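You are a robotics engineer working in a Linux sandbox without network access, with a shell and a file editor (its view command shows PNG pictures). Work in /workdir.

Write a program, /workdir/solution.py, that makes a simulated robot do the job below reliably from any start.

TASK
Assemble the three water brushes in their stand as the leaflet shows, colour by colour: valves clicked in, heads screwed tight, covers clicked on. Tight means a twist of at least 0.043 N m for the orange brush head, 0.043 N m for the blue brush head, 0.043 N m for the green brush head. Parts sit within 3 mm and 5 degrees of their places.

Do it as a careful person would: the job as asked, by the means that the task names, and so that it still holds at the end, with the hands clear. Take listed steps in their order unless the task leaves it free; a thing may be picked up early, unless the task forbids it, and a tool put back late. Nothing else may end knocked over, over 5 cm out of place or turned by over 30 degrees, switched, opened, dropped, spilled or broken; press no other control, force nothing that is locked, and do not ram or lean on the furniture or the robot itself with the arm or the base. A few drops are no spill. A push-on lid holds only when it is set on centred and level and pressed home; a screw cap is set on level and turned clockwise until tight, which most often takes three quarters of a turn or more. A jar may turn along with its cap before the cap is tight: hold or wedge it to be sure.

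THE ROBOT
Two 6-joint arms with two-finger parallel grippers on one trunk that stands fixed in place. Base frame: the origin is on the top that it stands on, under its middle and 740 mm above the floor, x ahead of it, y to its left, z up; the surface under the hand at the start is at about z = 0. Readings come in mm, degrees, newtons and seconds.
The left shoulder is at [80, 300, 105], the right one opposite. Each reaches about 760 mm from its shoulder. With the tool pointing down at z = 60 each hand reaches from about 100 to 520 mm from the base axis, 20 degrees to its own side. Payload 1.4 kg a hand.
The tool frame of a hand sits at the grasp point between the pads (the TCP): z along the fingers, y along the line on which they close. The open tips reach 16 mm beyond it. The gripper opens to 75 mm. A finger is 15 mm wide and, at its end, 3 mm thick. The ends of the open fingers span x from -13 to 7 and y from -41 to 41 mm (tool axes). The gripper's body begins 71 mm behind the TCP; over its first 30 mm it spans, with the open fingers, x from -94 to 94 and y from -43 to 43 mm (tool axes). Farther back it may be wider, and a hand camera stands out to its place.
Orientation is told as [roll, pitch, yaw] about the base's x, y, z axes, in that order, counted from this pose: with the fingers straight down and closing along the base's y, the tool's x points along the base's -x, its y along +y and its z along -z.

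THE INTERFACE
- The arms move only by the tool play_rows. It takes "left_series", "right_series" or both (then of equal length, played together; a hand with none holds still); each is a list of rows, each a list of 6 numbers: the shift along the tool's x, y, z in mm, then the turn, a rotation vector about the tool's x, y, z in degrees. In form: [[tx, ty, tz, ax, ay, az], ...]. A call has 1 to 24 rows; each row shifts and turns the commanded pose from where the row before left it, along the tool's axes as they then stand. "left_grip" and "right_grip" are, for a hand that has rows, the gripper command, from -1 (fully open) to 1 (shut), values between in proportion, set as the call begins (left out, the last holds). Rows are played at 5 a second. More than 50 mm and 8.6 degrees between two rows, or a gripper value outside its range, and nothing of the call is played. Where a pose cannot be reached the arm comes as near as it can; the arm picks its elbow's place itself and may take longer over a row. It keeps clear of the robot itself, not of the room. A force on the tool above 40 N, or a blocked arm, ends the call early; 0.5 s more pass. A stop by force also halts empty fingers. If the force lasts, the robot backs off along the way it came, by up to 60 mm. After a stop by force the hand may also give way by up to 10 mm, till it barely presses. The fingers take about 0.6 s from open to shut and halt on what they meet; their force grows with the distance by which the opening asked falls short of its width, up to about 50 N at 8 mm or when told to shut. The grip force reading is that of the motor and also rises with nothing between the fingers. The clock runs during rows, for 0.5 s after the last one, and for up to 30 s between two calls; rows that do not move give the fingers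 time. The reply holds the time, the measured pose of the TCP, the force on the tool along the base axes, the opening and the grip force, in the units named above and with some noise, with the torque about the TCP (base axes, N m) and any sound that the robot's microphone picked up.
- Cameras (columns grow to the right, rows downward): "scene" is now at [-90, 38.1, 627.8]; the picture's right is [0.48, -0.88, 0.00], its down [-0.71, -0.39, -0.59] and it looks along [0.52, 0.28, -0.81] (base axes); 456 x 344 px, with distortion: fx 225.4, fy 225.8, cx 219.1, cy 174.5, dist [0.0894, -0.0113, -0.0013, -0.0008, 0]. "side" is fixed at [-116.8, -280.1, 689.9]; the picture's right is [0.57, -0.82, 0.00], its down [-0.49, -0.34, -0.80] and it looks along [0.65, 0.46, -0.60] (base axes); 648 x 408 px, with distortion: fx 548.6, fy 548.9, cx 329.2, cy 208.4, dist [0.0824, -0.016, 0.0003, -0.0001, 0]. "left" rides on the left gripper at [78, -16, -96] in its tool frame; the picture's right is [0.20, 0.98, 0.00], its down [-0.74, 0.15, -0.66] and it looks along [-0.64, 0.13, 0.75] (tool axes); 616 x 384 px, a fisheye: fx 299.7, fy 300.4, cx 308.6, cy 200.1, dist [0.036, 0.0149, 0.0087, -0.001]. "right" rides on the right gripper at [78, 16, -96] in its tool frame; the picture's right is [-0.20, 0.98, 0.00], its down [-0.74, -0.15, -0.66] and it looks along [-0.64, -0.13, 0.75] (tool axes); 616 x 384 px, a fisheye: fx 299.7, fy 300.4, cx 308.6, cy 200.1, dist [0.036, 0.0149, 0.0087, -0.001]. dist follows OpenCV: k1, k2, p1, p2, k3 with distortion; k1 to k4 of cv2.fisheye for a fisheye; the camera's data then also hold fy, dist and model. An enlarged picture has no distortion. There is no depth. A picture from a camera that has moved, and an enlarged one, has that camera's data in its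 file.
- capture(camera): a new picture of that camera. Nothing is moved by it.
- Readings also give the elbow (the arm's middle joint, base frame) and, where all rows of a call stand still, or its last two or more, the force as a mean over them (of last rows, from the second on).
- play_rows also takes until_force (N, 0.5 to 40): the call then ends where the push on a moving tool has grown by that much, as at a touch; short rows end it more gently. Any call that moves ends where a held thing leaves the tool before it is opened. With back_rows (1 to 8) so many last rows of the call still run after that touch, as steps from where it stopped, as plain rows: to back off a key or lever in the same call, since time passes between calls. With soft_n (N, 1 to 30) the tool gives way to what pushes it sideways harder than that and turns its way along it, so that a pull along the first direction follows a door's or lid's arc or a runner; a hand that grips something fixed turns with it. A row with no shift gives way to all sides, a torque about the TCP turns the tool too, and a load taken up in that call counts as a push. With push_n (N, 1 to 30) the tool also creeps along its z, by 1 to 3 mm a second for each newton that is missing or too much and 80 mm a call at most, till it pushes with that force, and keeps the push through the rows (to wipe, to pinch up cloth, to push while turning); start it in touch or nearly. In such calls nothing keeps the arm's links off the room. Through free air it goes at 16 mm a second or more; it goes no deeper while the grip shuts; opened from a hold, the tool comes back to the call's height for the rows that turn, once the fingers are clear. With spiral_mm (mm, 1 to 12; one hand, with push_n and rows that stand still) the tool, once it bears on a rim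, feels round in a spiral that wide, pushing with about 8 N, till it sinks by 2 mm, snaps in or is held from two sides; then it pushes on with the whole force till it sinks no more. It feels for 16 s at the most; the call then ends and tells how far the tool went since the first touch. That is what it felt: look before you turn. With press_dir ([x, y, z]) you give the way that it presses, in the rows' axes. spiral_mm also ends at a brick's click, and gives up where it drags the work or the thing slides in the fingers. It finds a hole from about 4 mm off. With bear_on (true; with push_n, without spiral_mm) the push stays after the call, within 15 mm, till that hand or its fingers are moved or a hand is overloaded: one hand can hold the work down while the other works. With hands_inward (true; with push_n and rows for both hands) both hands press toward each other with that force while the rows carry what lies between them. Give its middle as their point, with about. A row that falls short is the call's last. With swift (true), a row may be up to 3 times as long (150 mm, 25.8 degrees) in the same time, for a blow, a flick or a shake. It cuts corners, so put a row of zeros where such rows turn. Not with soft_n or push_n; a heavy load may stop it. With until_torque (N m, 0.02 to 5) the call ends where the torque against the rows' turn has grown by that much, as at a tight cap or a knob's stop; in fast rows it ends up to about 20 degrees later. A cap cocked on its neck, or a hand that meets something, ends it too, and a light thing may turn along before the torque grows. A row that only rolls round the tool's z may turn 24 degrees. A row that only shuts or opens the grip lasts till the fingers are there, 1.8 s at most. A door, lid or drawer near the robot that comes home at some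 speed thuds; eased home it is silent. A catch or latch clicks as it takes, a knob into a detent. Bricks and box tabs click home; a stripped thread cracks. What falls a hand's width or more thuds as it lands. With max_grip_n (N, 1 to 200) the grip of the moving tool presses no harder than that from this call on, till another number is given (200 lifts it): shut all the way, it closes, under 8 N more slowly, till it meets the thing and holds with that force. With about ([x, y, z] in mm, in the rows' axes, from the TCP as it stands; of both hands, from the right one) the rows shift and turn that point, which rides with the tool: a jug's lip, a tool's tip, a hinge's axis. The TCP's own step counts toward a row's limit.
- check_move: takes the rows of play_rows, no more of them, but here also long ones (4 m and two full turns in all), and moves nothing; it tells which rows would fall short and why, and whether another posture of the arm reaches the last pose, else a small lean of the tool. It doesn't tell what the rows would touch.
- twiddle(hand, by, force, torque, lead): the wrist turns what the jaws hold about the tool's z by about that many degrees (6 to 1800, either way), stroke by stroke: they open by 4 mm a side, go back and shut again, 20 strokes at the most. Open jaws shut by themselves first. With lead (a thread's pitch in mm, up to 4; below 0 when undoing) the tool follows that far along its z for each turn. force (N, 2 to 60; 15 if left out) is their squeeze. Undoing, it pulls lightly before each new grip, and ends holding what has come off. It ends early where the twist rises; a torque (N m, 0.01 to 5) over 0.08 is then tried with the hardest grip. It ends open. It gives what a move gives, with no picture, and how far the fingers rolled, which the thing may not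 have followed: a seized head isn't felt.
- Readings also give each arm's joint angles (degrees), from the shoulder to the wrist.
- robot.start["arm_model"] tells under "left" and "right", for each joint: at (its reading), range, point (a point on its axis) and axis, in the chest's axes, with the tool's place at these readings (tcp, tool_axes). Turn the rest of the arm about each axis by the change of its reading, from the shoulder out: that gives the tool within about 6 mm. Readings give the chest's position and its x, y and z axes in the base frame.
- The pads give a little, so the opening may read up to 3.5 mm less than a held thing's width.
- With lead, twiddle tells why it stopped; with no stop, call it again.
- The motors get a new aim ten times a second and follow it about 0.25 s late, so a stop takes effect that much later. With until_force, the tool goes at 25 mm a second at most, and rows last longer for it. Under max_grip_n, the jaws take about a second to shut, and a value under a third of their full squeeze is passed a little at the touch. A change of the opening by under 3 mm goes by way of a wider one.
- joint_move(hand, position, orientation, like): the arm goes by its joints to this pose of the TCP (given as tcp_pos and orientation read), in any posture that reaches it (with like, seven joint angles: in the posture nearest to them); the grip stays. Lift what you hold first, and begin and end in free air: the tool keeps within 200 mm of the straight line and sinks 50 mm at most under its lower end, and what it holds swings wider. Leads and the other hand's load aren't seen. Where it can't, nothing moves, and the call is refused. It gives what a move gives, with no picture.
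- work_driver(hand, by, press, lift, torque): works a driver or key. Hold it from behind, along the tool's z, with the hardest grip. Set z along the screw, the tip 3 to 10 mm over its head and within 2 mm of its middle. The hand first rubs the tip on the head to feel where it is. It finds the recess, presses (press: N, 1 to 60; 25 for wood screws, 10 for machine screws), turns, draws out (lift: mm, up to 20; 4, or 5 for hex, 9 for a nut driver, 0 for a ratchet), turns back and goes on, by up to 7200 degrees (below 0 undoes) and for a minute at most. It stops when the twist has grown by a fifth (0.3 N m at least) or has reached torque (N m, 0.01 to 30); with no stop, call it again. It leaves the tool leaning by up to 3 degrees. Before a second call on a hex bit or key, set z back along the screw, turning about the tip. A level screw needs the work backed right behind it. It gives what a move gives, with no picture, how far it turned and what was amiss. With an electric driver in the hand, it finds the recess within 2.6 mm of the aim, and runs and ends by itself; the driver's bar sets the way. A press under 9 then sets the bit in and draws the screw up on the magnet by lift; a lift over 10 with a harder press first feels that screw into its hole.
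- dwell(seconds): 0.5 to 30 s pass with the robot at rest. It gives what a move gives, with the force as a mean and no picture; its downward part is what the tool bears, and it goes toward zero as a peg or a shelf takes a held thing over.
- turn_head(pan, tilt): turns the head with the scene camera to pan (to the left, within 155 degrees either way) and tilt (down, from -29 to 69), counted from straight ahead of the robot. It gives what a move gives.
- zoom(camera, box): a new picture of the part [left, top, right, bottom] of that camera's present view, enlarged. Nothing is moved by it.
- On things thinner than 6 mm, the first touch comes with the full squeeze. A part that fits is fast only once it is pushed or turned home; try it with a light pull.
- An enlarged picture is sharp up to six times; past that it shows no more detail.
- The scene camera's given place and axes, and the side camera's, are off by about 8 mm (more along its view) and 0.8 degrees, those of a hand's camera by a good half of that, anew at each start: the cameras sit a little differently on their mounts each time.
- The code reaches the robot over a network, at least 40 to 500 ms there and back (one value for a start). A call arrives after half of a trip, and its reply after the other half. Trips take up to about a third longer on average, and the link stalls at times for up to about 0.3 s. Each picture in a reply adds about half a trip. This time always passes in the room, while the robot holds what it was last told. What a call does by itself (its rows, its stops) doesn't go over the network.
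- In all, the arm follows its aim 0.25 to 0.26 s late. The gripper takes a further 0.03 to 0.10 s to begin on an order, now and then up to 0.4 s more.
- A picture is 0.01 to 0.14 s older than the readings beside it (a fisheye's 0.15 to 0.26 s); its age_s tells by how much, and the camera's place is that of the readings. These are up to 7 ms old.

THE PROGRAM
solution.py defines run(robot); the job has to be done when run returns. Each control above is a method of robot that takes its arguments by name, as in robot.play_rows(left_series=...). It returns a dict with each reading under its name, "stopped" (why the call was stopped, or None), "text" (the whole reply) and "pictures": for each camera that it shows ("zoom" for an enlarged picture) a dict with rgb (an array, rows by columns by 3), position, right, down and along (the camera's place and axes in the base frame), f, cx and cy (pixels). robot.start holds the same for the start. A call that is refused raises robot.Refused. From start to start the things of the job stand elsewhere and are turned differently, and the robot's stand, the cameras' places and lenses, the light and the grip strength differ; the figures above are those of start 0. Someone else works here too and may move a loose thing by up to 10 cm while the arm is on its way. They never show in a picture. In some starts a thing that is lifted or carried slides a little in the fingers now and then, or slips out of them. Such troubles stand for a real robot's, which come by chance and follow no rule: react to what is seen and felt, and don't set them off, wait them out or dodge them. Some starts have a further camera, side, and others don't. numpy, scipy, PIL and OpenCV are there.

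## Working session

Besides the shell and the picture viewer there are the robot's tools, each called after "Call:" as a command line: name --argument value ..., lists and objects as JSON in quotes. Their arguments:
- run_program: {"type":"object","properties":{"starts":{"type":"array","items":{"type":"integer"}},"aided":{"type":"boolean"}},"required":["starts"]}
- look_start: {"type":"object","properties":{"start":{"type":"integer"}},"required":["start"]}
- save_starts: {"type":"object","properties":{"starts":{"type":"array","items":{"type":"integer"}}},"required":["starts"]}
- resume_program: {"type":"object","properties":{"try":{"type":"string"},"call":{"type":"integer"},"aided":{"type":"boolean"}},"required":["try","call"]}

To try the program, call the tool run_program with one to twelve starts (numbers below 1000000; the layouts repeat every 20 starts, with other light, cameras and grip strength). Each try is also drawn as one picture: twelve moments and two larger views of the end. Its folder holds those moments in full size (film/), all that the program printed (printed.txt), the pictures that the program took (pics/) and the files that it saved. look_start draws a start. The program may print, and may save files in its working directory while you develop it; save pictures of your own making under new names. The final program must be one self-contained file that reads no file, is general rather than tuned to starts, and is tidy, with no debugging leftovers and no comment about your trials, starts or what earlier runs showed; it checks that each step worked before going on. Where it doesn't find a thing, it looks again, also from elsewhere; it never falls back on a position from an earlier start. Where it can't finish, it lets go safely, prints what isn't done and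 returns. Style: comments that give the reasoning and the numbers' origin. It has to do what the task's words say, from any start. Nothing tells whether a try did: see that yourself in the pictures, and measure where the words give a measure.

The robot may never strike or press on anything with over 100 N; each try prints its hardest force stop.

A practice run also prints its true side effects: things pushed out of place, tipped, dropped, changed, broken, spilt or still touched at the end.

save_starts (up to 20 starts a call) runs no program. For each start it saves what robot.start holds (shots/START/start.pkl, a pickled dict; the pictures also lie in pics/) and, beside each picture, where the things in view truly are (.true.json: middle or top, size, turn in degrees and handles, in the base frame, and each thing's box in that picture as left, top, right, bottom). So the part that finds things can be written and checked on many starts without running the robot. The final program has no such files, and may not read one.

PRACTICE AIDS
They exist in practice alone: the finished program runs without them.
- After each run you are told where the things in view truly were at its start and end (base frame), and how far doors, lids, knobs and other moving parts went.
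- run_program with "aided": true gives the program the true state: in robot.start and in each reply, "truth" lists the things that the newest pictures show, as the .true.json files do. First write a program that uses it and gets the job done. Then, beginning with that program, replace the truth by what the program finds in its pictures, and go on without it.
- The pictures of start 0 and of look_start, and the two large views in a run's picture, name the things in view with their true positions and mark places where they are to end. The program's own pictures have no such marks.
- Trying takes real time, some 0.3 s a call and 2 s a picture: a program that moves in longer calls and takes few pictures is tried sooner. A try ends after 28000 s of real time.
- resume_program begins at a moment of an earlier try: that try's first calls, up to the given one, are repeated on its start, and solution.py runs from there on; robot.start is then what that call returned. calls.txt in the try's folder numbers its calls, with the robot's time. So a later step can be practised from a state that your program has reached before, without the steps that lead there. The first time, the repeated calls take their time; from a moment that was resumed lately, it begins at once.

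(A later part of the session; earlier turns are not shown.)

```bash
cd /workdir; cat src/g_room.py src/h_find.py src/i_eyes.py
```

```text
# ---------------------------------------------------------------- what stands where

class Thing:
    """A part of a brush. Its state goes from loose over held and set (on its place) to fast."""

    def __init__(self, colour, kind):
        self.colour, self.kind, self.state, self.pose = colour, kind, "loose", None
        self.shape = HEADS[colour] if kind is HEAD else kind.shape
        self.first_pose = None  # where it was first picked up

    def __str__(self):
        return f"{self.colour} {self.kind.name}"


class Room:
    """What is known of the things on the board, and how they stand in the way."""

    def __init__(self):
        self.stand, self.holes = None, {}
        self.things = {(colour, kind): Thing(colour, kind) for kind in KINDS for colour in COLOURS}

    @property
    def floor(self):
        """The board's height; until the stand is found, that of the table with a 10 mm board on it."""
        return 10.0 if self.stand is None else self.stand[2, 3] - Stand.HEIGHT

    def hole(self, colour):
        return place(self.stand, self.holes[colour])

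    def set_stand(self, pose):
        """Notes the stand's pose, which is level, and takes along what is in it."""
        self.stand = frame(pose[:3, 3], turn([0, 0, np.degrees(np.arctan2(pose[1, 0], pose[0, 0]))]))
        for thing in self.things.values():
            if thing.state in ("set", "fast"):
                self.put_in(thing, thing.state)

    def put_in(self, thing, state):
        """Notes that a thing is in its place in the stand."""
        thing.state, thing.pose = state, frame(self.hole(thing.colour) + thing.kind.home * UP)

    def lost(self):
        return [thing for thing in self.things.values() if thing.state == "loose" and thing.pose is None]

    def tallest(self):
        """The height under which everything stays, wherever it may have been moved to."""
        tops = [place(thing.pose, thing.shape.length * UP)[2] for thing in self.things.values() if thing.state == "fast"]
        return max(tops + [self.floor + max(shape.length for shape in HEADS.values()) + 3])

    def clearance(self, balls, apart=(), floor=None):
        """How far balls (x, y, z, radius) keep from the floor and from all but the things in apart."""
        at = balls[:, :3]
        # The hand keeps to its own half of the table: in the other half the leaflet leans away.
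        distance = np.minimum(at[:, 2] - (self.floor if floor is None else floor), at[:, 1] + 5 + 0.35 * at[:, 2])
        if self.stand is not None:
            local = place(inverse(self.stand), at)
            for half, top in (((Stand.LENGTH / 2, Stand.WIDTH / 2), 0), (np.divide(Stand.PLATE, 2), -Stand.BLOCK)):
                distance = np.minimum(distance, outside(np.c_[abs(local[:, :2]) - half, local[:, 2] - top]))
        for thing in self.things.values():
            if thing.pose is not None and thing not in apart:
                local, half = place(inverse(thing.pose), at), thing.shape.length / 2
                excess = np.c_[np.hypot(local[:, 0], local[:, 1]) - thing.shape.radius, abs(local[:, 2] - half) - half]
                distance = np.minimum(distance, outside(excess))
        return min((distance - balls[:, 3]).min(), self.cradle_clearance(balls))

    def cradle_clearance(self, balls):
        """The same for the barrels' cradles: bars 6 by 25 by 15 mm, 31 mm to each side of a barrel's middle.

        The fingers go there by close sight, so each mm counts double.
        """
        least = np.inf
        for barrel in (self.things[colour, BARREL] for colour in COLOURS):
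            pose = barrel.pose if barrel.first_pose is None else barrel.first_pose
            if pose is not None:
                offset = balls[:, :3] - place(pose, 51 * UP)
                excess = np.c_[abs(abs(offset @ pose[:3, 2]) - 31) - 3, abs(offset @ np.cross(UP, pose[:3, 2])) - 12.5,
                               balls[:, 2] - self.floor - 15]
                least = min(least, 2 * (outside(excess) - balls[:, 3]).min())
        return least

    def hiding(self, apart=(), also=(), doubt=3.0):
        """A test of which points are hidden from an eye, also by further (shape, pose) pairs.

        Loose things were seen from afar only, so they count as doubt mm wider.
        """
        blockers = [(thing.shape, thing.pose, doubt if thing.state == "loose" else 0.8)
                    for thing in self.things.values() if thing.pose is not None and thing not in apart]

        def hidden(points, eye):
            blocked = np.zeros(len(points), bool)
            if self.stand is not None and STAND not in apart:
                back = inverse(self.stand)
                blocked = STAND.blocks(place(back, points), place(back, eye))
            for shape, pose, margin in blockers + [(*pair, 0.8) for pair in also]:
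                back = inverse(pose)
                blocked |= shape.blocks(place(back, points), place(back, eye), margin)
            return blocked
        return hidden


def carried(pose, balls):
    return np.c_[place(pose, balls[:, :3]), balls[:, 3]]


def rising(arm, q):
    """Joint angles that raise the tool from q in steps of about 8 mm, straight up while that is in reach."""
    path = [q]
    for _ in range(20):
        q = path[-1]
        higher = arm.reach(shifted(arm.true_pose(q), 8 * arm.way_back(q, UP)), min(4, arm.slack(q) - 0.3))
        path.append(np.r_[q[0], q[1] - 0.6, max(q[2] - 0.5, min(q[2], 30)), q[3:]] if higher is None else higher)
    return path


def route(arm, room, start, goal, balls, margin, floor=None):
    """Joint angles from start up, across and down to goal, no higher than keeps margin mm clear, or None."""
    def clear(path, floor=None):
        placed = [carried(arm.true_pose(q), balls) for q in path]
        return min(min(room.clearance(at, floor=floor), arm.clearance(q, at)) for q, at in zip(path, placed))

    up, down = rising(arm, start), rising(arm, goal)
    ends = clear([start]), clear([goal])
    for a, b in sorted(itertools.product((0, 2, 5, 9, 14, 20), repeat=2), key=sum):
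        widest = abs(down[b] - up[a]).max()
        across = list(np.linspace(up[a], down[b], int(widest / 3) + 2)[1:])
        # A short step may stay as near to things as its ends are.
        if (clear(across, floor) >= min(margin, min(ends) - 1 + widest / 2)
                and clear(up[:a + 1]) >= min(margin, ends[0] - 3) and clear(down[:b + 1]) >= min(margin, ends[1] - 3)):
            return up[3:a:3] + up[a:a + 1] + across + down[:b][::3][::-1]
    return None


# ---------------------------------------------------------------- finding things by colour and shape

def colour_masks(view):
    """For each colour of the kit, the pixels that have it. Ratios of channels don't change with the light."""
    red, green, blue = np.log(cv2.GaussianBlur(view.pixels, (0, 0), 0.7) + 10).transpose(2, 0, 1)

    def beyond_surroundings(ratio):
        coarse = median_filter(cv2.resize(ratio, (24, 24), interpolation=cv2.INTER_AREA), 9, mode="reflect")
        return ratio - cv2.resize(coarse, tuple(view.size))

    # Wood is orange too, so orange has to be redder than its surroundings, or, where bright
    # light has clipped the red, far less blue.
    redder = (beyond_surroundings(red - green) > 0.2) & (red - green > 0.3) & (red - blue > 0.7)
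    purer = (beyond_surroundings(red - blue) > 0.3) & (red - green > 0.15) & (red - blue > 1.05)
    return {"orange": redder | purer, "blue": blue - np.maximum(red, green) > 0.2,
            "green": green - np.maximum(red, blue) > 0.13}


def blobs(view, level):
    """Each patch of a kit colour that could lie at this height: (colour, its pixels, its place)."""
    found = []
    for colour, mask in colour_masks(view).items():
        mask = cv2.morphologyEx(mask.astype(np.uint8), cv2.MORPH_OPEN, np.ones((2, 2)))
        # Print and the white band split a barrel's colour by up to 5 mm, seen from as near as 170 mm.
        bridge = cv2.getStructuringElement(cv2.MORPH_ELLIPSE, (int(view.focal[0] / 68) * 2 + 1,) * 2)
        count, labels = cv2.connectedComponents(cv2.morphologyEx(mask, cv2.MORPH_CLOSE, bridge))
        for label in range(1, count):
            hull = cv2.convexHull(cv2.findNonZero(np.uint8(labels == label)))
            pixels = cv2.findNonZero(cv2.fillConvexPoly(np.zeros_like(mask, np.uint8), hull, 1))[:, 0]
            at = view.on_level(pixels.mean(0), level)
            distance, rays = np.linalg.norm(at - view.eye), view.ray(hull[:, 0])
            area = np.linalg.norm(np.cross(rays, np.roll(rays, 1, 0)).sum(0)) / 2 * distance ** 2
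            # From a valve's end to twice a cover's side, in square mm. The right half of the table
            # is left out: the leaflet there shows drawings of the same things.
            if distance < 650 and at[1] > -10 and 15 < area < 1800:
                found.append((colour, pixels, at))
    return found


def find_stand(view, level):
    """A Fit of the stand, or None. Two of its labels, long patches in line, give the guess."""
    labels, guesses = [], []
    for colour, pixels, at in blobs(view, level):
        labels.append((colour, at, view.on_level(pixels, level)))
    for (colour, a, outline_a), (other, b, outline_b) in itertools.permutations(labels, 2):
        way, holes = unit(b - a), np.linalg.norm(b - a) / Stand.PITCH
        axes = np.c_[way, np.cross(UP, way), UP]
        sizes = np.array([np.ptp(outline @ axes, axis=0) for outline in (outline_a, outline_b)])
        if colour != other and sizes[:, 0].max() > 18 and sizes[:, 1].max() < 15:
            for middle in {1: (-0.5, 0.5), 2: (0,)}.get(round(holes), ()):
                guesses.append(frame((a + b) / 2 + axes @ [middle * Stand.PITCH, -Stand.LABEL, 0], axes))
    fits = [Fit(view, STAND, guess, spread_of([6, 6, 12], 3)) for guess in guesses[:40]]
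    return max((fit for fit in fits if fit.support > 0.7), key=lambda fit: fit.support, default=None)


def read_labels(sightings):
    """Which hole belongs to which colour, by the labels as all (view, stand pose) pairs show them."""
    votes = np.zeros((3, 3))
    for view, pose in sightings:
        masks, labels = colour_masks(view), place(pose, Stand.HOLES + [0, Stand.LABEL, 0])
        for k in np.flatnonzero(view.shows(labels)):
            column, row = view.project(labels[k]).round().astype(int)
            votes[k] += [masks[colour][row, column] for colour in COLOURS]
    if sorted(votes.argmax(1)) != [0, 1, 2] or votes.max(1).min() == 0:
        raise Trouble("the stand's labels can't be read")
    return {COLOURS[colour]: hole for colour, hole in zip(votes.argmax(1), Stand.HOLES)}


def overlap(view, pixels, pose, paint):
    """How well a coloured stretch of a part at this pose covers just these pixels, from 0 to 1."""
    around = np.linspace(0, 2 * np.pi, 12, endpoint=False)
    rims = [[paint[2] * np.cos(t), paint[2] * np.sin(t), h] for h in paint[:2] for t in around]
    corner = pixels.min(0)
    hull = cv2.convexHull((view.project(place(pose, rims)) - corner).round().astype(np.int32))
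    covered = cv2.fillConvexPoly(np.zeros(np.ptp(pixels, axis=0)[::-1] + 1, np.uint8), hull, 1)
    shared = covered[pixels[:, 1] - corner[1], pixels[:, 0] - corner[0]].sum()
    return shared / max(len(pixels) + cv2.contourArea(hull) - shared, len(pixels))


def capped(view, pose):
    """Whether a cover's closed end, a lighter cap 4.4 mm long, is at this pose's top rather than its foot."""
    axis = pose[:3, 2]
    facing = COVER.shape.radius * unit(np.cross(axis, np.cross(view.eye - pose[:3, 3], axis)))
    steps = []
    for around in range(-50, 51, 10):
        points = place(pose, np.outer([2, 7, 41, 46], UP)) + turn(around * axis) @ facing
        columns, rows = view.project(points).clip(0, view.size - 1).astype(int).T
        steps.append(np.log(view.pixels[rows, columns].sum(1) + 30) @ [-1, 1, -1, 1])
    return np.median(steps) > 0


def recognise(view, room, thing, pixels):
    """The best (score, Fit) for these coloured pixels being this thing, standing or lying."""
    low, high, radius = thing.kind.paint
    lying = [(turn([0, 0, yaw])[:, 0], thing.kind.paint) for yaw in range(0, 360, 15)]
    # A standing valve's lower half is in its strip.
    standing = [] if thing.kind is BARREL else [(UP, (12 if thing.kind is VALVE else low, high, radius))]
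    guesses = []
    for axis, paint in standing + lying:
        middle = (paint[0] + paint[1]) / 2
        centre = view.on_level(pixels.mean(0), room.floor + (middle if axis is UP else radius + 3))
        pose = along(centre - middle * axis, axis)
        guesses.append((overlap(view, pixels, pose, paint), axis is UP, pose, paint))
    ranked = sorted(guesses[len(standing):], key=lambda guess: -guess[0])
    opposite = max((g for g in ranked if g[2][:3, 2] @ ranked[0][2][:3, 2] < -0.9), key=lambda guess: guess[0])
    best = 0.0, None
    for share, upright, pose, paint in guesses[:len(standing)] + [ranked[0], opposite]:
        if share > 0.42:
            # What lies may lie in a cradle, on the board or beside it: that shifts it along the sight line.
            sight = np.r_[unit(pose[:3, 3] - view.eye) * (2 if upright else 6), 0, 0, 0]
            spread = spread_of([3, 3, 1], 0.5 if upright else [2, 2, 7], lever=pose[:3, 2] * (paint[0] + paint[1]) / 2)
            fit = Fit(view, thing.shape, pose, spread + np.outer(sight, sight), veil(room, thing, pose))
            if place(fit.pose, paint[1] * UP)[2] - radius > room.floor - 14:  # the table is 9 mm below the board
                # From aslant, standing and lying can look alike; then standing is the likelier.
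                score = fit.support * np.sqrt(overlap(view, pixels, fit.pose, paint)) * (1.08 if upright else 1)
                if thing.kind is COVER and not upright and not capped(view, fit.pose):
                    score *= 0.7
                best = max(best, (score, fit), key=lambda option: option[0])
    return best


def has_colour(view, thing, pose):
    """Whether the thing's own colour shows on it at this pose more than the other two."""
    points = place(pose, np.linspace(*thing.kind.paint[:2], 24)[:, None] * UP)
    columns, rows = view.project(points[view.shows(points)]).round().astype(int).T
    counts = {colour: mask[rows, columns].sum() for colour, mask in colour_masks(view).items()}
    return counts[thing.colour] >= max(counts.values())


def stands(pose):
    return pose[2, 2] > 0.9


def veil(room, thing, pose, also=()):
    """A test of which points of a thing at about this pose can't be seen."""
    hidden = room.hiding([thing], also)
    if thing.kind is VALVE and stands(pose):
        return lambda points, eye: hidden(points, eye) | (points[:, 2] < pose[2, 3] + 12)
    return hidden


# ---------------------------------------------------------------- looking round

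# Where to look, spread over the left arm's half of the table: x, y, and from which side (1 is left).
LOOKOUTS = [(x, y, side) for y, side in ((180, 1), (260, -1), (80, 1)) for x in (480, 330, 220, 680)]
# Views of the stand that set each joint quite differently: heading (from the arm's bearing),
# pitch, roll and distance.
CALIBRATION = [(6, 66, 0, 240), (-39, 60, 0, 230), (56, 58, 0, 230), (-64, 45, 180, 260),
               (-59, 58, 0, 220), (16, 45, 0, 250), (-14, 55, 45, 230), (11, 50, -50, 240)]


class Scout:
    """Finds the stand and the parts with the hand's camera, which is the one that can get close."""

    def __init__(self, hand, room):
        self.hand, self.arm, self.room = hand, hand.arm, room

    def sight(self, axes):
        """The way the camera sees past the fingertips, 18 degrees below the picture's middle."""
        return axes @ self.arm.camera()[:3, :3] @ turn([18, 0, 0]) @ UP

    def go_and_see(self, target, stances):
        """A wide view of the target from the first (tool axes, distance) that is safe, or None."""
        balls, floor = self.hand.balls(), self.room.tallest()
        for axes, distance in stances:
            pose = frame(target - distance * self.sight(axes) - axes @ self.arm.camera()[:3, 3], axes)
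            q, placed = self.arm.reach(pose, 4), carried(pose, balls)
            if q is not None and min(self.arm.spare(q), self.room.clearance(placed, floor=floor), self.arm.clearance(q, placed)) > 25:
                path = route(self.arm, self.room, self.hand.q, q, balls, 22, floor)
                if path is not None:
                    self.hand.follow(path)
                    return self.hand.look()
        return None

    def views(self, lookouts):
        """Wide views of these places, each from as steeply above as the wrist allows."""
        for x, y, side in lookouts:
            target = np.array([x, y, self.room.floor + 20])
            stances = [(tool_axes(self.arm.bearing(target) - side * heading, pitch, roll), distance)
                       for heading in (0, 20, 40, 60) for pitch in (80, 70, 60, 50)
                       for roll in (0, 90, -90, 180) for distance in (265, 320, 380)]
            view = self.go_and_see(target, sorted(stances, key=lambda stance: round(self.sight(stance[0])[2], 1)))
            if view is not None:
                yield view

    def find_stand(self, first=()):
        for view in self.views(list(first) + LOOKOUTS):
            # Brushes in the stand may hide its labels, so it is first looked for where it was.
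            known = self.room.stand is not None and view.shows(self.room.stand[None, :3, 3])[0]
            fit = Fit(view, STAND, self.room.stand, spread_of(6, 2), self.room.hiding([STAND])) if known else None
            if fit is None or fit.support < 0.8:
                fit = find_stand(view, self.room.floor + Stand.HEIGHT)
            if fit is not None:
                self.room.set_stand(fit.pose)
                return view, fit
        raise Trouble("the stand is nowhere to be seen")

    def calibrate(self):
        """Finds the stand, and from views all round it the arm's errors and the holes' colours."""
        seat_camera(self.hand)
        view, fit = self.find_stand()
        sightings, seen = [(self.hand.q, view.pose, fit)], [(view, fit.pose)]
        self.room.set_stand(calibrate(self.arm, sightings, self.room.stand))
        for heading, pitch, roll, distance in CALIBRATION:
            middle = self.room.stand[:3, 3]
            axes = tool_axes(self.arm.bearing(middle) + heading, pitch, roll)
            view = self.go_and_see(middle, [(axes, distance), (axes, distance + 30)])
            fit = view and Fit(view, STAND, self.room.stand, spread_of(12, 3))
            if fit and fit.support > 0.75:
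                sightings.append((self.hand.q, view.pose, fit))
                seen.append((view, fit.pose))
                self.room.set_stand(calibrate(self.arm, sightings, self.room.stand))
        if len(sightings) < 5:
            raise Trouble("the stand was seen from too few sides to calibrate the arm")
        self.room.holes = read_labels(seen)

    def known(self, view, colour, pixels):
        """Whether these pixels belong to a label of the stand or to a thing whose place is known."""
        ray = view.ray(pixels.mean(0))
        points = [self.room.hole(colour) + self.room.stand[:3, :3] @ [0, Stand.LABEL + 4, z] for z in (0, -15)]
        for thing in self.room.things.values():
            if thing.colour == colour and thing.pose is not None:
                points += [place(thing.pose, h * UP) for h in np.linspace(*thing.kind.paint[:2], 5)]
        return np.linalg.norm(np.cross(np.array(points) - view.eye, ray), axis=1).min() < 11

    def identify(self, view):
        """Notes each lost thing that this enlarged view shows, those in front first."""
        for colour, pixels, _ in sorted(blobs(view, self.room.floor + 15), key=lambda b: np.linalg.norm(b[2] - view.eye)):
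            # What a finger or the picture's edge cuts off could pass for something else.
            rim = cv2.convexHull(pixels)[:, 0]
            rim = view.on_level(rim + 6 * unit(rim - pixels.mean(0)), self.room.floor + 15)
            if view.shows(rim).all() and not self.known(view, colour, pixels):
                trials = [(*recognise(view, self.room, self.room.things[colour, kind], pixels), kind) for kind in KINDS]
                # A barrel's coloured stretch would pass for a cover, but never a cover for a whole barrel.
                score, fit, kind = max(trials, key=lambda trial: trial[0] * (1.3 if trial[2] is BARREL else 1))
                if score > 0.6 and self.room.things[colour, kind] in self.room.lost():
                    self.room.things[colour, kind].pose = fit.pose

    def find_parts(self, first=()):
        """Looks for the lost things, first at these places, till they are all found."""
        for wide in self.views(list(first) + LOOKOUTS):
            looked_at = []
            for colour, pixels, at in blobs(wide, self.room.floor + 15):
                wanted = any(thing.colour == colour for thing in self.room.lost())
                if wanted and not self.known(wide, colour, pixels) and all(np.linalg.norm(at - a) > 25 for a in looked_at):
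                    looked_at.append(at)
                    self.identify(self.hand.zoom(at[None], 80))
            if not self.room.lost():
                return

    def look_again(self, near):
        """When one thing has moved, others may have: finds the stand and the loose things anew."""
        self.find_stand([(*self.room.stand[:2, 3], 1)])
        former = {thing: thing.pose for thing in self.room.things.values() if thing.state == "loose"}
        for thing in former:
            thing.pose = None
        try:
            self.find_parts([(*near[:2], 1)])
        finally:
            # What doesn't show now may only be hidden, so the hand keeps clear of its last place.
            for thing in self.room.lost():
                thing.pose = former[thing]
```

```bash
cd /workdir; cat src/j_plan.py; cat src/z_dev.py
```

```text
# ---------------------------------------------------------------- choosing how to hold things

TIPS = np.array([[7.0, 0, 16], [-4.3, 0, 16]])  # the fingertips' two corners, midway between the fingers
PAD = np.array([1.0, 0, 11])  # the middle of the patch that grips
GOOD, LEAST = 12.0, 3.0  # margins, in degrees or mm: more than GOOD is no better, less than LEAST is no use


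def heading_of(way):
    return np.degrees(np.arctan2(way[1], way[0]))


def grasp(room, thing, heading, pitch, roll=0, lean=0, slide=0):
    """The tool's pose to grip a thing.

    For a lying one, heading counts from the way to its foot, lean turns the hand round its axis,
    and slide moves the grip so many mm towards the foot.
    """
    pose, kind = thing.pose, thing.kind
    if stands(pose):
        axes, (height, short) = tool_axes(heading, pitch), kind.standing
        return frame(place(pose, height * UP) - short * turn([0, 0, heading])[:, 0] - axes @ TIPS[0], axes)
    axes = tool_axes(heading_of(-pose[:3, 2]) + heading, pitch, roll)
    corners = (TIPS - TIPS.mean(0)) @ axes.T
    middle = place(pose, (kind.lying - slide + abs(corners[0] @ pose[:3, 2])) * UP)
    # The lower corner goes well under the thing's axis, but stays 2 mm above the board.
    depth = np.clip(middle[2] - room.floor - 2 - dip(thing, lean), 0.6 * kind.paint[2], 7)
    over = turn(lean * pose[:3, 2])
    return frame(middle + over @ ((abs(corners[0, 2]) - depth) * UP - axes @ TIPS.mean(0)), over @ axes)


def dip(thing, lean):
    """How much lower one of the open fingers, 3 mm thick, gets when the hand leans."""
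    return (jaws(thing) / 2 + 3) * abs(np.sin(np.radians(lean)))


def hold_after(tool, pose):
    """A thing's pose in the tool frame once the fingers have shut on it.

    They centre it, but their pads are so soft and narrow that they take out little of a skew.
    """
    loose = inverse(tool) @ pose
    height = (PAD - loose[:3, 3]) @ loose[:3, 2]
    axis = unit(loose[:3, 2] * [1, 0.7, 1])
    return along(place(loose, height * UP) * [1, 0, 1] - height * axis, axis)


def upright(hold, foot, heading):
    """The tool's pose, with the fingers towards heading, that stands the held thing on this point."""
    ahead = unit(UP - hold[2, 2] * hold[:3, 2])
    axes = turn([0, 0, heading]) @ np.array([ahead, np.cross(hold[:3, 2], ahead), hold[:3, 2]])
    return frame(foot - axes @ hold[:3, 3], axes)


def entry(room, thing):
    """The height above the stand at which a thing's foot first meets what it goes into or over."""
    if thing.kind is BARREL:
        return 0.0
    below = room.things[thing.colour, KINDS[KINDS.index(thing.kind) - 1]]
    return below.kind.home + below.shape.length


def jaws(thing):
    """An opening that leaves 7 mm on each side, and 12 in the stand, where the hand swings round with it open."""
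    return 2 * thing.shape.radius + (14 if thing.state in ("loose", "held") else 24)


class Planner:
    """Tries headings and pitches of the hand for reach, room and a free view, and picks the best."""

    def __init__(self, arm, room):
        self.arm, self.room = arm, room
        self.failed = []  # where the fingertips were to go in earlier grips on the thing in hand

    def margin(self, poses, balls, apart, floor=None, point=None, force=0.0):
        """The least margin at these poses; in the last, point pushes down with force."""
        least = GOOD
        for pose in poses:
            q = self.arm.reach(pose, 0)
            if q is None:
                return -np.inf
            placed = carried(pose, balls)
            least = min(least, self.arm.slack(q), self.arm.clearance(q, placed), self.room.clearance(placed, apart, floor))
        # What is asked for in a push must be in reach too, but the arm never gets there.
        return min(least, 2 * self.arm.slack(self.arm.pressing(q, point, -force * UP))) if force else least

    def blindness(self, pose, points, apart):
        """The share of these points that the camera can't see from this pose of the tool."""
        return self.room.hiding(apart, doubt=8)(points, place(pose, self.arm.camera()[:3, 3])).mean()

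    def balls(self, thing):
        return hand_balls(jaws(thing), self.arm.mount)

    def brush(self, colour):
        return [thing for thing in self.room.things.values() if thing.colour == colour and thing.state != "loose"]

    def placing(self, thing, hold):
        """The best (worth, heading) with which to put a thing, held like this, in its place."""
        hole, top, own = self.room.hole(thing.colour), entry(self.room, thing), self.brush(thing.colour)
        balls, best = self.balls(thing), (-np.inf, None)
        for aside in range(-120, 121, 10):
            heading = self.arm.bearing(hole) + aside
            poses = [upright(hold, hole + height * UP, heading) for height in (top + 20, thing.kind.home)]
            worth = self.margin(poses, balls, own, point=hold[:3, 3], force=thing.kind.push)
            if worth > LEAST:
                watched = hole + np.maximum(top - np.arange(0, 50, 10), 1)[:, None] * UP
                # From the arm's own side, the left, the hand has the most room.
                worth -= 6 * self.blindness(shifted(poses[0], -17 * UP), watched, own) + 0.02 * abs(aside + 15)
                best = max(best, (worth, heading))
        return best

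    def stances(self, thing):
        """Ways to grip a loose thing, as (cost in mm of margin, (heading, pitch, roll, lean, slide))."""
        if stands(thing.pose):
            bearing = self.arm.bearing(thing.pose[:3, 3])
            # At about 58 degrees the thing's side lies along the whole of the pad.
            return [(0.015 * abs(aside) + 0.12 * abs(pitch - 58), (bearing + aside, pitch, 0, 0, 0))
                    for aside in range(-120, 121, 10) for pitch in range(30, 76, 5)]
        # Far out the wrist can't rise, so the camera hangs low and may have to dodge the stand. A lean
        # keeps the pads square on the thing, if there is room under it; gripping askew is the last resort.
        height = place(thing.pose, thing.kind.lying * UP)[2] - self.room.floor
        leans = [lean for lean in range(-30, 31, 10) if lean == 0 or dip(thing, lean) < height - 3]
        # A barrel that has fallen may lie with its neck against a cradle.
        slides = (0, 14, 28) if thing.kind is BARREL and thing.first_pose is not None else (0,)
        return [(0.6 * abs(askew) + 0.08 * abs(lean) + 0.03 * abs(pitch - 50) + 0.05 * slide, (askew, pitch, roll, lean, slide))
                for askew in range(-24, 25, 4) for pitch in range(34, 91, 2) for roll in (0, 180)
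                for lean in leans for slide in slides]

    def fingertips(self, thing, stance):
        return place(grasp(self.room, thing, *stance), TIPS[0] + np.array([[0, -0.5, 0], [0, 0.5, 0]]) * jaws(thing))

    def picking(self, thing, least=LEAST):
        """The best stance to grip a loose thing so that it can also be placed."""
        balls, placings, best = self.balls(thing), {}, (-np.inf, None)
        watched = place(thing.pose, np.linspace(*thing.kind.paint[:2], 6)[:, None] * UP)
        for cost, stance in sorted(self.stances(thing)):
            if GOOD - cost <= best[0]:
                break
            pose = grasp(self.room, thing, *stance)
            floor = place(pose, TIPS)[:, 2].min() - dip(thing, stance[3]) - GOOD  # the fingertips are meant to go low
            margin = self.margin([pose, shifted(pose, 12 * UP)], balls, [thing], floor)
            if margin > least and margin - cost > best[0]:
                # What lies and is gripped askew turns into line as it is lifted, and droops by about half the skew.
                alike = 0, stance[1] - (0 if stands(thing.pose) else abs(stance[0]) // 2), stance[2], 0, stance[4]
                if alike not in placings:
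                    placings[alike] = self.placing(thing, hold_after(grasp(self.room, thing, *alike), thing.pose))[0]
                repeats = sum(abs(self.fingertips(thing, stance) - tips).max() < 5 for tips in self.failed)
                worth = margin - cost - 6 * self.blindness(pose, watched, [thing]) + placings[alike] - GOOD - 4 * repeats
                best = max(best, (worth, stance), key=lambda option: option[0])
        if best[1] is None:
            raise Trouble("no way to grip it leaves the hand room")
        return best[1]

    def turning(self, thing, force):
        """The (pitch, first heading, last heading) of the longest clockwise stroke on a thing in the stand."""
        balls, own, best = self.balls(thing), self.brush(thing.colour), (0, None)
        bearing = self.arm.bearing(thing.pose[:3, 3])
        for pitch in range(40, 71, 5):
            run = []
            for heading in bearing + np.arange(80, -81, -5):
                pose = grasp(self.room, thing, heading, pitch)
                free = self.margin([shifted(pose, 15 * UP), pose], balls, own, point=PAD, force=force) > 6
                # With 20 mm of reach to spare the hand is within 2 mm of its readings, and won't drag the brush aside.
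                run = run + [heading] if free and self.arm.spare(self.arm.reach(pose)) > 20 else []
                if run:
                    best = max(best, (run[0] - run[-1] + 0.1 * pitch, (pitch, run[0], run[-1])))
        if best[1] is None:
            raise Trouble("the hand has no room at the brush")
        return best[1]


import pickle,base64,copy,time,sys
np.set_printoptions(precision=2,suppress=True,linewidth=200)
LOG=open('log.txt','w')
_print=print
def P(*a): _print(*a,file=LOG,flush=True)
KEEP=[]; PICS=open('pics.pkl','wb')
_note=Hand.note
def note(s,r):
    _note(s,r)
    extra=[l for l in r['text'].split('\n') if l and not l.startswith(('time_s','left_','right_','chest','head pan','left joints allow'))]
    P('   .',getattr(s.robot,'n',0),r['time_s'],r.get('stopped') or '',s.pose[:3,3].round(1),'lead',(s.aim[:3,3]-np.array(r['left_tcp_pos'])).round(0) if hasattr(s,'aim') else '','F',r['left_contact_force'],'g',r['left_opening'],' | '.join(extra)[:300])
Hand.note=note
SHAPES=dict({'STAND':STAND},**{k.name.upper()+'.shape':k.shape for k in KINDS},**{f'HEADS[{c!r}]':h for c,h in HEADS.items()})
def flush():
    while KEEP: pickle.dump(KEEP.pop(0),PICS)
    PICS.flush()
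_view=Hand.view; COUNT=[0]
def view(s,picture):
    v=_view(s,picture); flush(); v.id=COUNT[0]; COUNT[0]+=1
    f=sys._getframe(2)
    v.rec=dict(jpg=cv2.imencode('.jpg',v.rgb,[1,93])[1],focal=v.focal,centre=v.centre,fisheye=v.fisheye,q=s.q,opening=s.opening,pose=v.pose,tool=v.tool,tag=f.f_code.co_name,items=[],floor=ROOM[0].floor,stand=ROOM[0].stand)
    KEEP.append(v.rec); P('pic',v.id,v.rec['tag']); return v
Hand.view=view
_fit=Fit.__init__
def fit(s,view,shape,guess,*a,**k):
    _fit(s,view,shape,guess,*a,**k); name=next((n for n,x in SHAPES.items() if x is shape),None); who=sys._getframe(1).f_code.co_name
    if name and hasattr(view,'rec') and (who not in('recognise','<listcomp>') or s.support>.7):
        view.rec['items'].append((name,s.pose)); view.rec['tag']+=f' {s.support:.2f}'
        P('   fit',who,name,f'{s.support:.2f}','at',s.pose[:3,3].round(1),'axis',s.pose[:3,2],'moved',(s.pose[:3,3]-guess[:3,3]).round(1))
Fit.__init__=fit
ROOM=[None]; _room=Room.__init__
def room(s): _room(s); ROOM[0]=s
Room.__init__=room
class Counted:
    def __init__(s,r): s.r=r; s.n=0; s.start=r.start; s.Refused=r.Refused
    def __getattr__(s,k):
        def f(**a):
            s.n+=1; r=getattr(s.r,k)(**a)
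            if r.get('time_s',0)>LIMIT or time.time()-T0>REAL: raise SystemExit('dev time limit')
            return r
        return f

LIMIT=2600; REAL=4200; T0=time.time(); RESUME=None; CK={}; STOP_AFTER=None
def print(*a): _print(*a); P('PRINT',*a)
def traced(cls,name,show=True):
    f=getattr(cls,name)
    def g(s,*a,**k):
        P('>>',name,*[str(x) if isinstance(x,Thing) else np.round(x,1) if isinstance(x,(float,tuple)) else '' for x in a])
        r=f(s,*a,**k)
        if r is not None and not isinstance(r,Fit) and np.size(r)<8: P('<<',name,np.round(np.array(r,float),2))
        return r
    setattr(cls,name,g)
for n in ('picking','turning'): traced(Planner,n)
for n in ('pick','set_on','push_home','screw','recover','put_back'): traced(Job,n)
for n in ('miss','above_home'): traced(Gauge,n)
traced(Hand,'wiggle'); traced(Scout,'look_again')
_arr=Hand.arrive
def arr(s,goal,point,*a,**k):
    try: _arr(s,goal,point,*a,**k)
    finally: P('   arrived',(place(goal,point)-place(s.pose,point)).round(1),'q',s.q.round(0))
Hand.arrive=arr
_fh=Job.foot_height
def fh(s):
    r=_fh(s)
    if r!=getattr(s,'_fh',None): P('   foot',round(r,1))
    s._fh=r; return r
Job.foot_height=fh
_sa=Gauge.held
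def see_held(g,v):
    s=g.hand; old=s.hold; r=_sa(g,v); d=np.linalg.norm(s.hold[:3,3]-old[:3,3]); a=angle(s.hold[:3,2],old[:3,2])
    P('   hold',s.hold[:3,3].round(1),'ang',round(np.degrees(np.arctan2(s.hold[0,2],-s.hold[2,2])),1),'SLIP %.1f mm %.1f deg'%(d,a) if d>2.5 or a>3 else ''); return r
Gauge.held=see_held
def truth(job):
    T=job.robot.capture(camera='side').get('truth') if job.robot.start.get('truth') else None
    return {x['name']:x for x in T or []}
_regrip=Job.regrip
def regrip(s,t,*a):
    T=truth(s); b,h=T.get(t.colour+' brush barrel'),T.get(t.colour+' brush head')
    if b and h: P('REL',t.colour,(h['yaw']-b['yaw']+180)%360-180,'barrel',b['yaw'],b['tilt'],h['foot_top_z'])
    _regrip(s,t,*a)
Job.regrip=regrip
_mount=Job.mount
def mount(job,thing):
    hand,room=job.hand,job.room; name=f'{thing.colour}_{thing.kind.name}'
    st=dict(hand.robot.start); st['pictures']={}; fi=dict(hand.first); fi['pictures']={'left':dict(fi['pictures']['left'],rgb=None)}
    CK[name]=copy.deepcopy(dict(n=hand.robot.n,start=st,first=fi,arm=hand.arm.__dict__,hand={a:(b if a!='reply' else {x:y for x,y in b.items() if x!='pictures'}) for a,b in hand.__dict__.items() if a not in('robot','arm','first','held')},
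        stand=room.stand,holes=room.holes,things={(c,k.name):{a:b for a,b in t.__dict__.items() if a not in('shape','kind')} for (c,k),t in room.things.items()}))
    pickle.dump(CK,open('ckpt.pkl','wb')); P('CHECKPOINT',name,hand.robot.n,'t',hand.reply['time_s'],'cpu',round(time.process_time()),'real',round(time.time()-T0))
    if thing.state!='fast': _mount(job,thing)
    if name==STOP_AFTER: raise Trouble('dev stop')
Job.mount=mount
_run=run; _job=Job.__init__
def run(robot):
    robot=Counted(robot)
    if RESUME:
        c=pickle.loads(base64.b64decode(RESUME)); c['first']['pictures']['left']['rgb']=np.zeros((384,616,3),np.uint8); robot.start=c['start']; robot.n=c['n']; robot.capture=robot.dwell=lambda **k:c['first']
        def init(job,r):
            _job(job,r); del robot.capture,robot.dwell; job.hand.arm.__dict__.update(c['arm']); job.hand.__dict__.update(c['hand']); job.room.stand=c['stand']; job.room.holes=c['holes']
            for (col,k),t in job.room.things.items(): t.__dict__.update(c['things'][col,k.name])
            job.scout.calibrate=lambda:None
            fp=job.scout.find_parts; job.scout.find_parts=lambda first=(): fp(first) if len(first) else None
        Job.__init__=init
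    try: _run(robot)
    except SystemExit as e: print(e)
    except Exception as e:
        import traceback; P(traceback.format_exc()); print('CRASH',repr(e))
    finally: flush(); P('END calls',robot.n,'pics',COUNT,'cpu',round(time.process_time()),'real',round(time.time()-T0))
```

```bash
cd /workdir; cat src/k_job.py
```

```text
# ---------------------------------------------------------------- close looks

# How much of its outline a fit must have on edges. Where the thing is missing it gets up to about 0.4.
CLEAR = 0.65  # for a thing whose pose is open, so that a half right fit is turned down
FAINT = 0.53  # for one that can sit in one way only, and for a cover, whose see-through wall blurs its edges


def seen(fit):
    return fit.support > (FAINT if fit.shape is COVER.shape else CLEAR)


class Gauge:
    """Measures things near the hand in enlarged pictures, to some tenths of a mm."""

    def __init__(self, hand, room):
        self.hand, self.room = hand, room

    def loose(self, thing, mm):
        """Corrects the pose of a loose thing, known to about mm; it is lost if it isn't there."""
        pose, length = thing.pose, thing.shape.length
        view = self.hand.zoom(place(pose, [0 * UP, length * UP]), 10 + 2 * mm)
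        doubts = ([mm, mm, 1.2], 0.5) if stands(pose) else ([mm, mm, 0.8 * mm], [0.7, 0.7, 2])
        spread = spread_of(*doubts, lever=pose[:3, 2] * thing.kind.lying)
        fit = Fit(view, thing.shape, pose, spread, veil(self.room, thing, pose))
        if fit.support < 0.8:
            wider = Fit(view, thing.shape, pose, 5 * spread, veil(self.room, thing, pose))
            fit = wider if wider.support > fit.support + 0.08 else fit
        if not seen(fit) or not has_colour(view, thing, fit.pose):
            thing.pose = None
            raise Unseen("it is not seen where it was")
        thing.pose = fit.pose

    def held(self, view):
        """Measures how the held thing sits in the fingers, and gives its pose. It may have slid or swung."""
        hand = self.hand
        hand.check_grip(hand.held)
        fits, skew = [], 1 + 15 * abs(hand.hold[1, 2])
        for swing, degrees, mm in [(0, 1, 1.5), (0, 4, 4)] + [(swing, 4, 2) for swing in (-12, 12, -24, 24, -38, 38)]:
            guess = view.tool @ frame(PAD, turn([0, swing, 0])) @ frame(-PAD) @ hand.hold
            spread = spread_of([mm, 0.4, mm], [skew, degrees, skew], view.tool[:3, :3], place(view.tool, PAD) - guess[:3, 3])
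            fits.append(Fit(view, hand.held.shape, guess, spread))
            if fits[-1].support > 0.85:
                break
        # A short thing looks much alike when swung towards the camera, so a swing has to fit clearly better.
        axis = view.tool[:3, :3] @ hand.hold[:3, 2]
        fit = max(fits, key=lambda fit: fit.support - min(0.03 * angle(fit.pose[:3, 2], axis), 0.18))
        if not seen(fit):
            raise Trouble("it can't be made out in the fingers")
        hand.hold = inverse(view.tool) @ fit.pose
        return fit.pose

    def base(self, view, colour, kind, mm, also=()):
        """Corrects where a brush stands, by its part of this kind or else by the stand, and gives that pose.

        The arm's remaining errors of 2 or 3 mm differ from pose to pose. They are put down to the
        stand's place, so that it is right for the pose from which it was seen last.
        """
        room = self.room
        if kind is None:
            shape, pose, point, apart = STAND, room.stand, room.holes[colour], [STAND]
        else:
            base = room.things[colour, kind]
            shape, pose, point, apart = base.shape, base.pose, base.shape.length * UP, [base]
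        spread = spread_of([mm, mm, 0.6 * mm], 0.3 if kind is None else 0.5, lever=pose[:3, :3] @ point)
        fit = Fit(view, shape, pose, spread, room.hiding(apart, also))
        if fit.support < FAINT or kind is not None and not has_colour(view, base, fit.pose):
            raise Unseen("its place is not seen where it was")
        room.set_stand(shifted(room.stand, place(fit.pose, point) - place(pose, point)))
        return fit.pose

    def miss(self, mm):
        """How far the held thing's foot is from the middle of what it goes into or over."""
        hand, room, thing = self.hand, self.room, self.hand.held
        hole = room.hole(thing.colour)
        if thing.kind is BARREL:
            points = [hole + side * 60 * room.stand[:3, 0] for side in (-1, 1)]
        else:
            points = [hole + (thing.kind.home - 22) * UP, place(hand.pose @ hand.hold, thing.shape.length * UP)]
        view = hand.zoom(np.array(points), 10)
        pose = self.held(view)
        self.base(view, thing.colour, {BARREL: None, COVER: HEAD}.get(thing.kind, BARREL), mm, [(thing.shape, pose)])
        return pose[:3, 3] - room.hole(thing.colour) - entry(room, thing) * UP

    def above_home(self, thing):
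        """How far above home a thing in the stand sits; it is lost if it isn't there."""
        kind, hole = thing.kind, self.room.hole(thing.colour)
        heights = (0, 72) if kind is BARREL else (42, kind.home + thing.shape.length + 4)
        view = self.hand.zoom(hole + np.array(heights)[:, None] * UP, 12)
        if kind is BARREL:
            self.base(view, thing.colour, None, 2)
            home, doubt = thing.pose, [0.7, 0.7, 3]
        else:
            barrel = self.base(view, thing.colour, BARREL, 2.5)
            home, doubt = barrel @ frame((kind.home - BARREL.home) * UP), [0.25, 0.25, 3]
        fit = Fit(view, thing.shape, home, spread_of(doubt, 0.8), veil(self.room, thing, home))
        above = (fit.pose[:3, 3] - home[:3, 3]) @ home[:3, 2]
        # Nothing can sit below home: such a fit has taken the barrel's neck for a valve.
        if fit.support < FAINT or above < -3:
            thing.state, thing.pose = "loose", None
            raise Unseen("it is not seen in its place")
        return above


# ---------------------------------------------------------------- the job

LIGHT = 8.0   # N: with this push on it, a barrel stays put in its hole while its head runs down the thread
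FIRM = 20.0   # N: and with this against about 0.08 N m, which takes the head to the end of its thread
TIGHT = 0.06  # N m: the 0.043 asked for, and what the push may add to the reading
ATTEMPTS = 6  # for each part


class Job:
    """Puts the parts in one by one."""

    def __init__(self, robot):
        self.robot, self.room, self.hand = robot, Room(), Hand(robot)
        self.scout, self.gauge = Scout(self.hand, self.room), Gauge(self.hand, self.room)
        self.planner = Planner(self.hand.arm, self.room)
        self.taken_from = None  # the poses of tool and thing when it was picked up

    # ------------------------------------------------------------ gripping and carrying

    def travel(self, pose):
        """Goes to a pose by a clear way."""
        hand = self.hand
        for margin in (18, 9, 3):
            path = route(hand.arm, self.room, hand.q, hand.angles(pose), hand.balls(), margin)
            if path is not None:
                return hand.follow(path)
        raise Trouble("there is no clear way for the arm")

    def hover(self, thing, stance):
        """Brings the open fingers 12 mm over a thing's top, ready to come down."""
        hand, pose = self.hand, grasp(self.room, thing, *stance)
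        hand.grip(jaws(thing))
        # The height of what lies is the less certain, and a leaning hand has one finger lower.
        top = place(thing.pose, thing.shape.length * UP)[2] + (0 if stands(thing.pose) else thing.shape.radius + 8)
        steps = int(np.ceil((top + 12 - place(pose, TIPS)[:, 2].min()) / 8))
        self.travel(hand.arm.true_pose(rising(hand.arm, hand.angles(pose))[steps]))

    def pick(self, thing):
        """Comes down round a loose thing by sight, grips and lifts it, and sees how it sits."""
        hand = self.hand
        # Seen from afar its place is good to 5 mm: too rough for tight spots, but enough to get a close look.
        stance = self.planner.picking(thing, -5)
        for look in range(4):
            self.hover(thing, stance)
            before, former = thing.pose, stance
            self.gauge.loose(thing, 2.5 if look else 5)
            if look == 0 or np.linalg.norm(gap(thing.pose, before)[:3]) > 4:
                stance = self.planner.picking(thing)
            if abs(np.subtract(stance, former)).max() < 3:
                break
        self.planner.failed.append(self.planner.fingertips(thing, stance))
        goal = grasp(self.room, thing, *stance)
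        back = hand.arm.way_back(hand.angles(goal), turn(stance[3] * thing.pose[:3, 2]) @ UP)
        hand.arrive(shifted(goal, 11 * back), TIPS[0], (1.5, 2.5), 4, back)
        for _ in range(3):
            self.gauge.loose(thing, 1.5)
            goal = grasp(self.room, thing, *stance)
            if np.linalg.norm(place(goal, TIPS[0]) - place(hand.pose, TIPS[0])) < 1.4:
                break
            hand.arrive(goal, TIPS[0], (0.8, 0.9), 4, back)
        if np.linalg.norm(place(goal, TIPS[0]) - place(hand.pose, TIPS[0])) > 2.5:
            raise Trouble("the fingers don't get down round it")
        hand.shut(thing)
        thing.first_pose = thing.pose if thing.first_pose is None else thing.first_pose
        self.taken_from, thing.state, thing.pose = (hand.pose, hand.pose @ hand.hold), "held", None
        hand.rise(40)
        self.gauge.held(hand.zoom(place(hand.pose @ hand.hold, [0 * UP, thing.shape.length * UP]), 18))

    def put_back(self, thing):
        """Sets a held thing down where it was taken from, making up for a swing in the fingers if there is room."""
        hand, (tool, pose) = self.hand, self.taken_from
        righted = pose @ inverse(hand.hold)
        if self.planner.margin([shifted(righted, 16 * UP), righted], self.planner.balls(thing), [thing]) > 0:
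            tool = righted
        self.travel(shifted(tool, 24 * UP))
        try:
            hand.arrive(shifted(tool, 1.5 * UP), PAD, (1.0, 1.5), 3)
        except Trouble:
            hand.settle()  # it has touched down early
        thing.state, thing.pose = "loose", pose
        hand.let_go(thing)
        hand.rise(40)

    # ------------------------------------------------------------ putting on

    def standing_at(self, height, heading=None):
        """The tool's pose that has the held thing upright, with its foot so high over its hole."""
        heading = heading_of(self.hand.goal[:3, 2]) if heading is None else heading
        return upright(self.hand.hold, self.room.hole(self.hand.held.colour) + height * UP, heading)

    def foot_height(self):
        # Under a push, the motors read the tool 0.3 mm a newton deeper than it is.
        hand = self.hand
        return place(hand.pose, hand.foot)[2] - self.room.hole(hand.held.colour)[2] + 0.3 * hand.force

    def line_up(self, thing, heading, within):
        """Brings the held thing's foot 3.5 mm over its place, till it is seen to be there. Gives its height."""
        hand, top = self.hand, entry(self.room, thing)
        # A run-up from a little aside takes up the play of the first joint the same way each time.
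        back = UP + turn([0, 0, hand.arm.bearing(self.room.hole(thing.colour))])[:, 1] / 3
        for hop in range(7):
            hand.arrive(self.standing_at(top + 3.5, heading), hand.foot, (0.6, 1.5), 2, back)
            miss = self.gauge.miss(1.5)
            if np.hypot(*miss[:2]) < within + 0.2 * hop and miss[2] < 6:
                hand.goal, hand.lead = hand.pose, gap(hand.aim, read_pose(hand.reply))
                return top + miss[2]
        raise Trouble("it can't be lined up with its place")

    def sinks_below(self, height, tugs):
        """Whether the held thing's foot gets below this height, if need be by ever stronger wiggles."""
        for k, tug in enumerate(tugs):
            # From more than 6 mm higher it is not on the rim, but on something else.
            if not 0 < self.foot_height() - height < 6:
                break
            self.hand.wiggle(self.hand.foot, tug, 20 * k)
        return self.foot_height() <= height

    def set_on(self, thing):
        """Lines the held thing up by sight, feels it over the rim and lowers it all the way."""
        hand, kind, top = self.hand, thing.kind, entry(self.room, thing)
        heading = self.planner.placing(thing, hand.hold)[1]
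        if heading is None:
            raise Trouble("held like this, it can't be brought to its place")
        self.travel(self.standing_at(top + 20, heading))
        self.gauge.miss(3)
        for within in kind.fit * np.array([1, 0.5, 0.3]):
            rows = int((self.line_up(thing, heading, within) - kind.catch + 1) / 1.5) + 1
            # It lands before it is pushed, for in free air a push would carry the hand aside.
            landed = self.standing_at(kind.catch - 1, heading)
            hand.press(hand.foot, (landed, 0, rows), (landed, 0, 2), (landed, kind.feel, 3))
            # To slide on the rim it takes a tug of 0.4 times the push.
            if self.sinks_below(kind.catch - 2, 0.4 * kind.feel + np.array([0.7, 1.4, 2.1])):
                hand.press(hand.foot, (self.standing_at(kind.rest, heading), 3.5, 3 + int((kind.catch - kind.rest) / 3)))
                # What is this far on stays there: lifting it again would pull the barrel out of the stand.
                if self.sinks_below(kind.rest + 2.5, [2]) or self.foot_height() < kind.rest + 7:
                    return self.room.put_in(thing, "set")
            hand.press(hand.foot, (self.standing_at(self.foot_height(), heading), 0, 3),
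                       (self.standing_at(top + 6, heading), 0, 8))
        raise Trouble("it does not go in")

    def regrip(self, thing, heading, pitch, above):
        """Grips a thing in the stand, which sits so far above home, with the hand already round or over it."""
        thing.pose = frame(self.room.hole(thing.colour) + (thing.kind.home + above) * UP)
        self.hand.arrive(grasp(self.room, thing, heading, pitch), TIPS[0], (1.5, 1.5), 4)
        self.hand.shut(thing)

    def release(self, thing):
        """Eases off the push, opens, and rises enough for a free look at the thing."""
        self.hand.press(self.hand.foot, (self.standing_at(self.foot_height()), 0, 6))
        self.hand.let_go(thing)
        self.hand.rise(24)

    def push_home(self, thing):
        """Presses a barrel to the bottom of its hole, or a valve or cover till it clicks, and looks at it."""
        hand, kind = self.hand, thing.kind
        if hand.held is None:
            pitch, first, last = self.planner.turning(thing, kind.push)
            self.hover(thing, ((first + last) / 2, pitch))
            self.regrip(thing, (first + last) / 2, pitch, self.gauge.above_home(thing))
        # A cover clicks at about 4 N and a valve at about 11.
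        for force in (kind.push,) if kind is BARREL else np.arange(7, kind.push + 1, 6):
            if kind is BARREL or "snap" not in hand.heard:
                hand.press(hand.foot, (self.standing_at(kind.home), force, 6))
        self.release(thing)
        above = self.gauge.above_home(thing)
        if above > (2.8 if kind is BARREL else 2.0 if "snap" in hand.heard else 0.6):
            raise Trouble(f"it sits {above:.1f} mm too high")

    def screw(self, thing):
        """Turns a head clockwise stroke by stroke till it is seen to be down and felt to be tight.

        The thread takes two turns for its 4 mm. The other arm can't reach round the leaflet to hold
        the barrel, so the push on the head holds it by its friction in the stand.
        """
        hand = self.hand
        if hand.held is not None:
            self.release(thing)
        pitch, first, last = self.planner.turning(thing, FIRM)
        # The hand comes down in the middle of its stroke, where it can go straight, and starts from there.
        begin = (first + last) / 2
        self.hover(thing, (begin, pitch))
        rows, turned, firmly = int((first - last) / 7) + 1, 0, 0
        while turned < 2000:
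            above = self.gauge.above_home(thing)
            self.regrip(thing, begin, pitch, above)
            start, end = (grasp(self.room, thing, heading, pitch) for heading in (begin, last))
            axis = place(inverse(start), thing.pose[:3, 3])
            # The last 0.7 mm, and what the sight of it may be off by, are less than 200 degrees.
            down = above < (0.7 if turned < 1100 else 1.4)
            # Where the barrel still slips before the twist is felt, the push grows.
            force = FIRM + np.clip(firmly / 50 - 6, 0, 6) if down or turned > 900 else LIGHT
            try:
                hand.press(axis, (start, force, 5))
                hand.press(axis, (end, force, rows), **({"until_torque": TIGHT} if down and firmly >= 200 else {}))
            except Stopped as stop:
                if "torque" not in str(stop):
                    raise
                self.release(thing)
                return
            turned, firmly, begin = turned + begin - last, firmly + down * (begin - last), first
            hand.press(axis, (end, 0, 5))
            hand.let_go(thing)
            hand.press(axis, (grasp(self.room, thing, first, pitch), 0, rows))
        raise Trouble(f"it is {above:.1f} mm from home and not felt to be tight")

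    # ------------------------------------------------------------ the course of the work

    def advance(self, thing):
        """Takes a thing from whatever state it is in to fast."""
        if thing in self.room.lost():
            if thing.first_pose is None:
                raise Unseen("it is not seen")
            # What was picked up and now is nowhere on the table may be in its place after all.
            self.room.put_in(thing, "set")
        if thing.state == "loose":
            self.pick(thing)
            self.hand.heard = ""
        if thing.state == "held":
            self.set_on(thing)
        if thing.kind is HEAD:
            self.screw(thing)
        else:
            self.push_home(thing)
        self.room.put_in(thing, "fast")

    def recover(self, thing, trouble, give_up_hold):
        """After trouble: takes the push off, lets go of what isn't being carried, rises, and looks again."""
        hand, near = self.hand, self.hand.pose[:3, 3]
        hand.settle()
        if thing.state == "held" and hand.opening < 4:
            thing.state = "loose"
            # What slips out over its place may well have dropped into it.
            if np.hypot(*(place(hand.pose, hand.foot) - self.room.hole(thing.colour))[:2]) < 6:
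                self.room.put_in(thing, "set")
        if thing.state != "held":
            hand.let_go(thing)
        hand.rise(56)
        if thing.state == "held" and (give_up_hold or self.planner.placing(thing, hand.hold)[1] is None):
            self.put_back(thing)
        if isinstance(trouble, Unseen) or thing in self.room.lost():
            if hand.held is None:
                hand.grip(75)
            self.scout.look_again(near)

    def mount(self, thing):
        self.planner.failed.clear()
        for attempt in range(ATTEMPTS):
            try:
                return self.advance(thing)
            except (Trouble, self.robot.Refused) as trouble:
                print(f"{thing}: {trouble}")
                try:
                    # Every third time a held thing is set down: for a better grip, or for good.
                    self.recover(thing, trouble, attempt % 3 == 2)
                except (Trouble, self.robot.Refused) as further:
                    print(f"{thing}: {further}")
        if self.hand.held is not None:
            raise Trouble(f"{thing}: it can't be set down where it was")

    def work(self):
        room = self.room
        self.scout.calibrate()
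        self.scout.find_parts()
        # Far holes first: the hand then never has to reach over a taller brush.
        order = sorted(COLOURS, key=lambda colour: -np.linalg.norm(room.hole(colour) - self.hand.arm.points[0]))
        for stage, kind in enumerate(KINDS):
            for colour in order:
                if all(room.things[colour, earlier].state == "fast" for earlier in KINDS[:stage]):
                    self.mount(room.things[colour, kind])
        self.hand.rise(80)


def run(robot):
    job = Job(robot)
    try:
        job.work()
    except (Trouble, robot.Refused) as trouble:
        print(trouble)
    undone = [str(thing) for thing in job.room.things.values() if thing.state != "fast"]
    print("Not done: " + ", ".join(undone) if undone else "All three brushes are assembled.")
```

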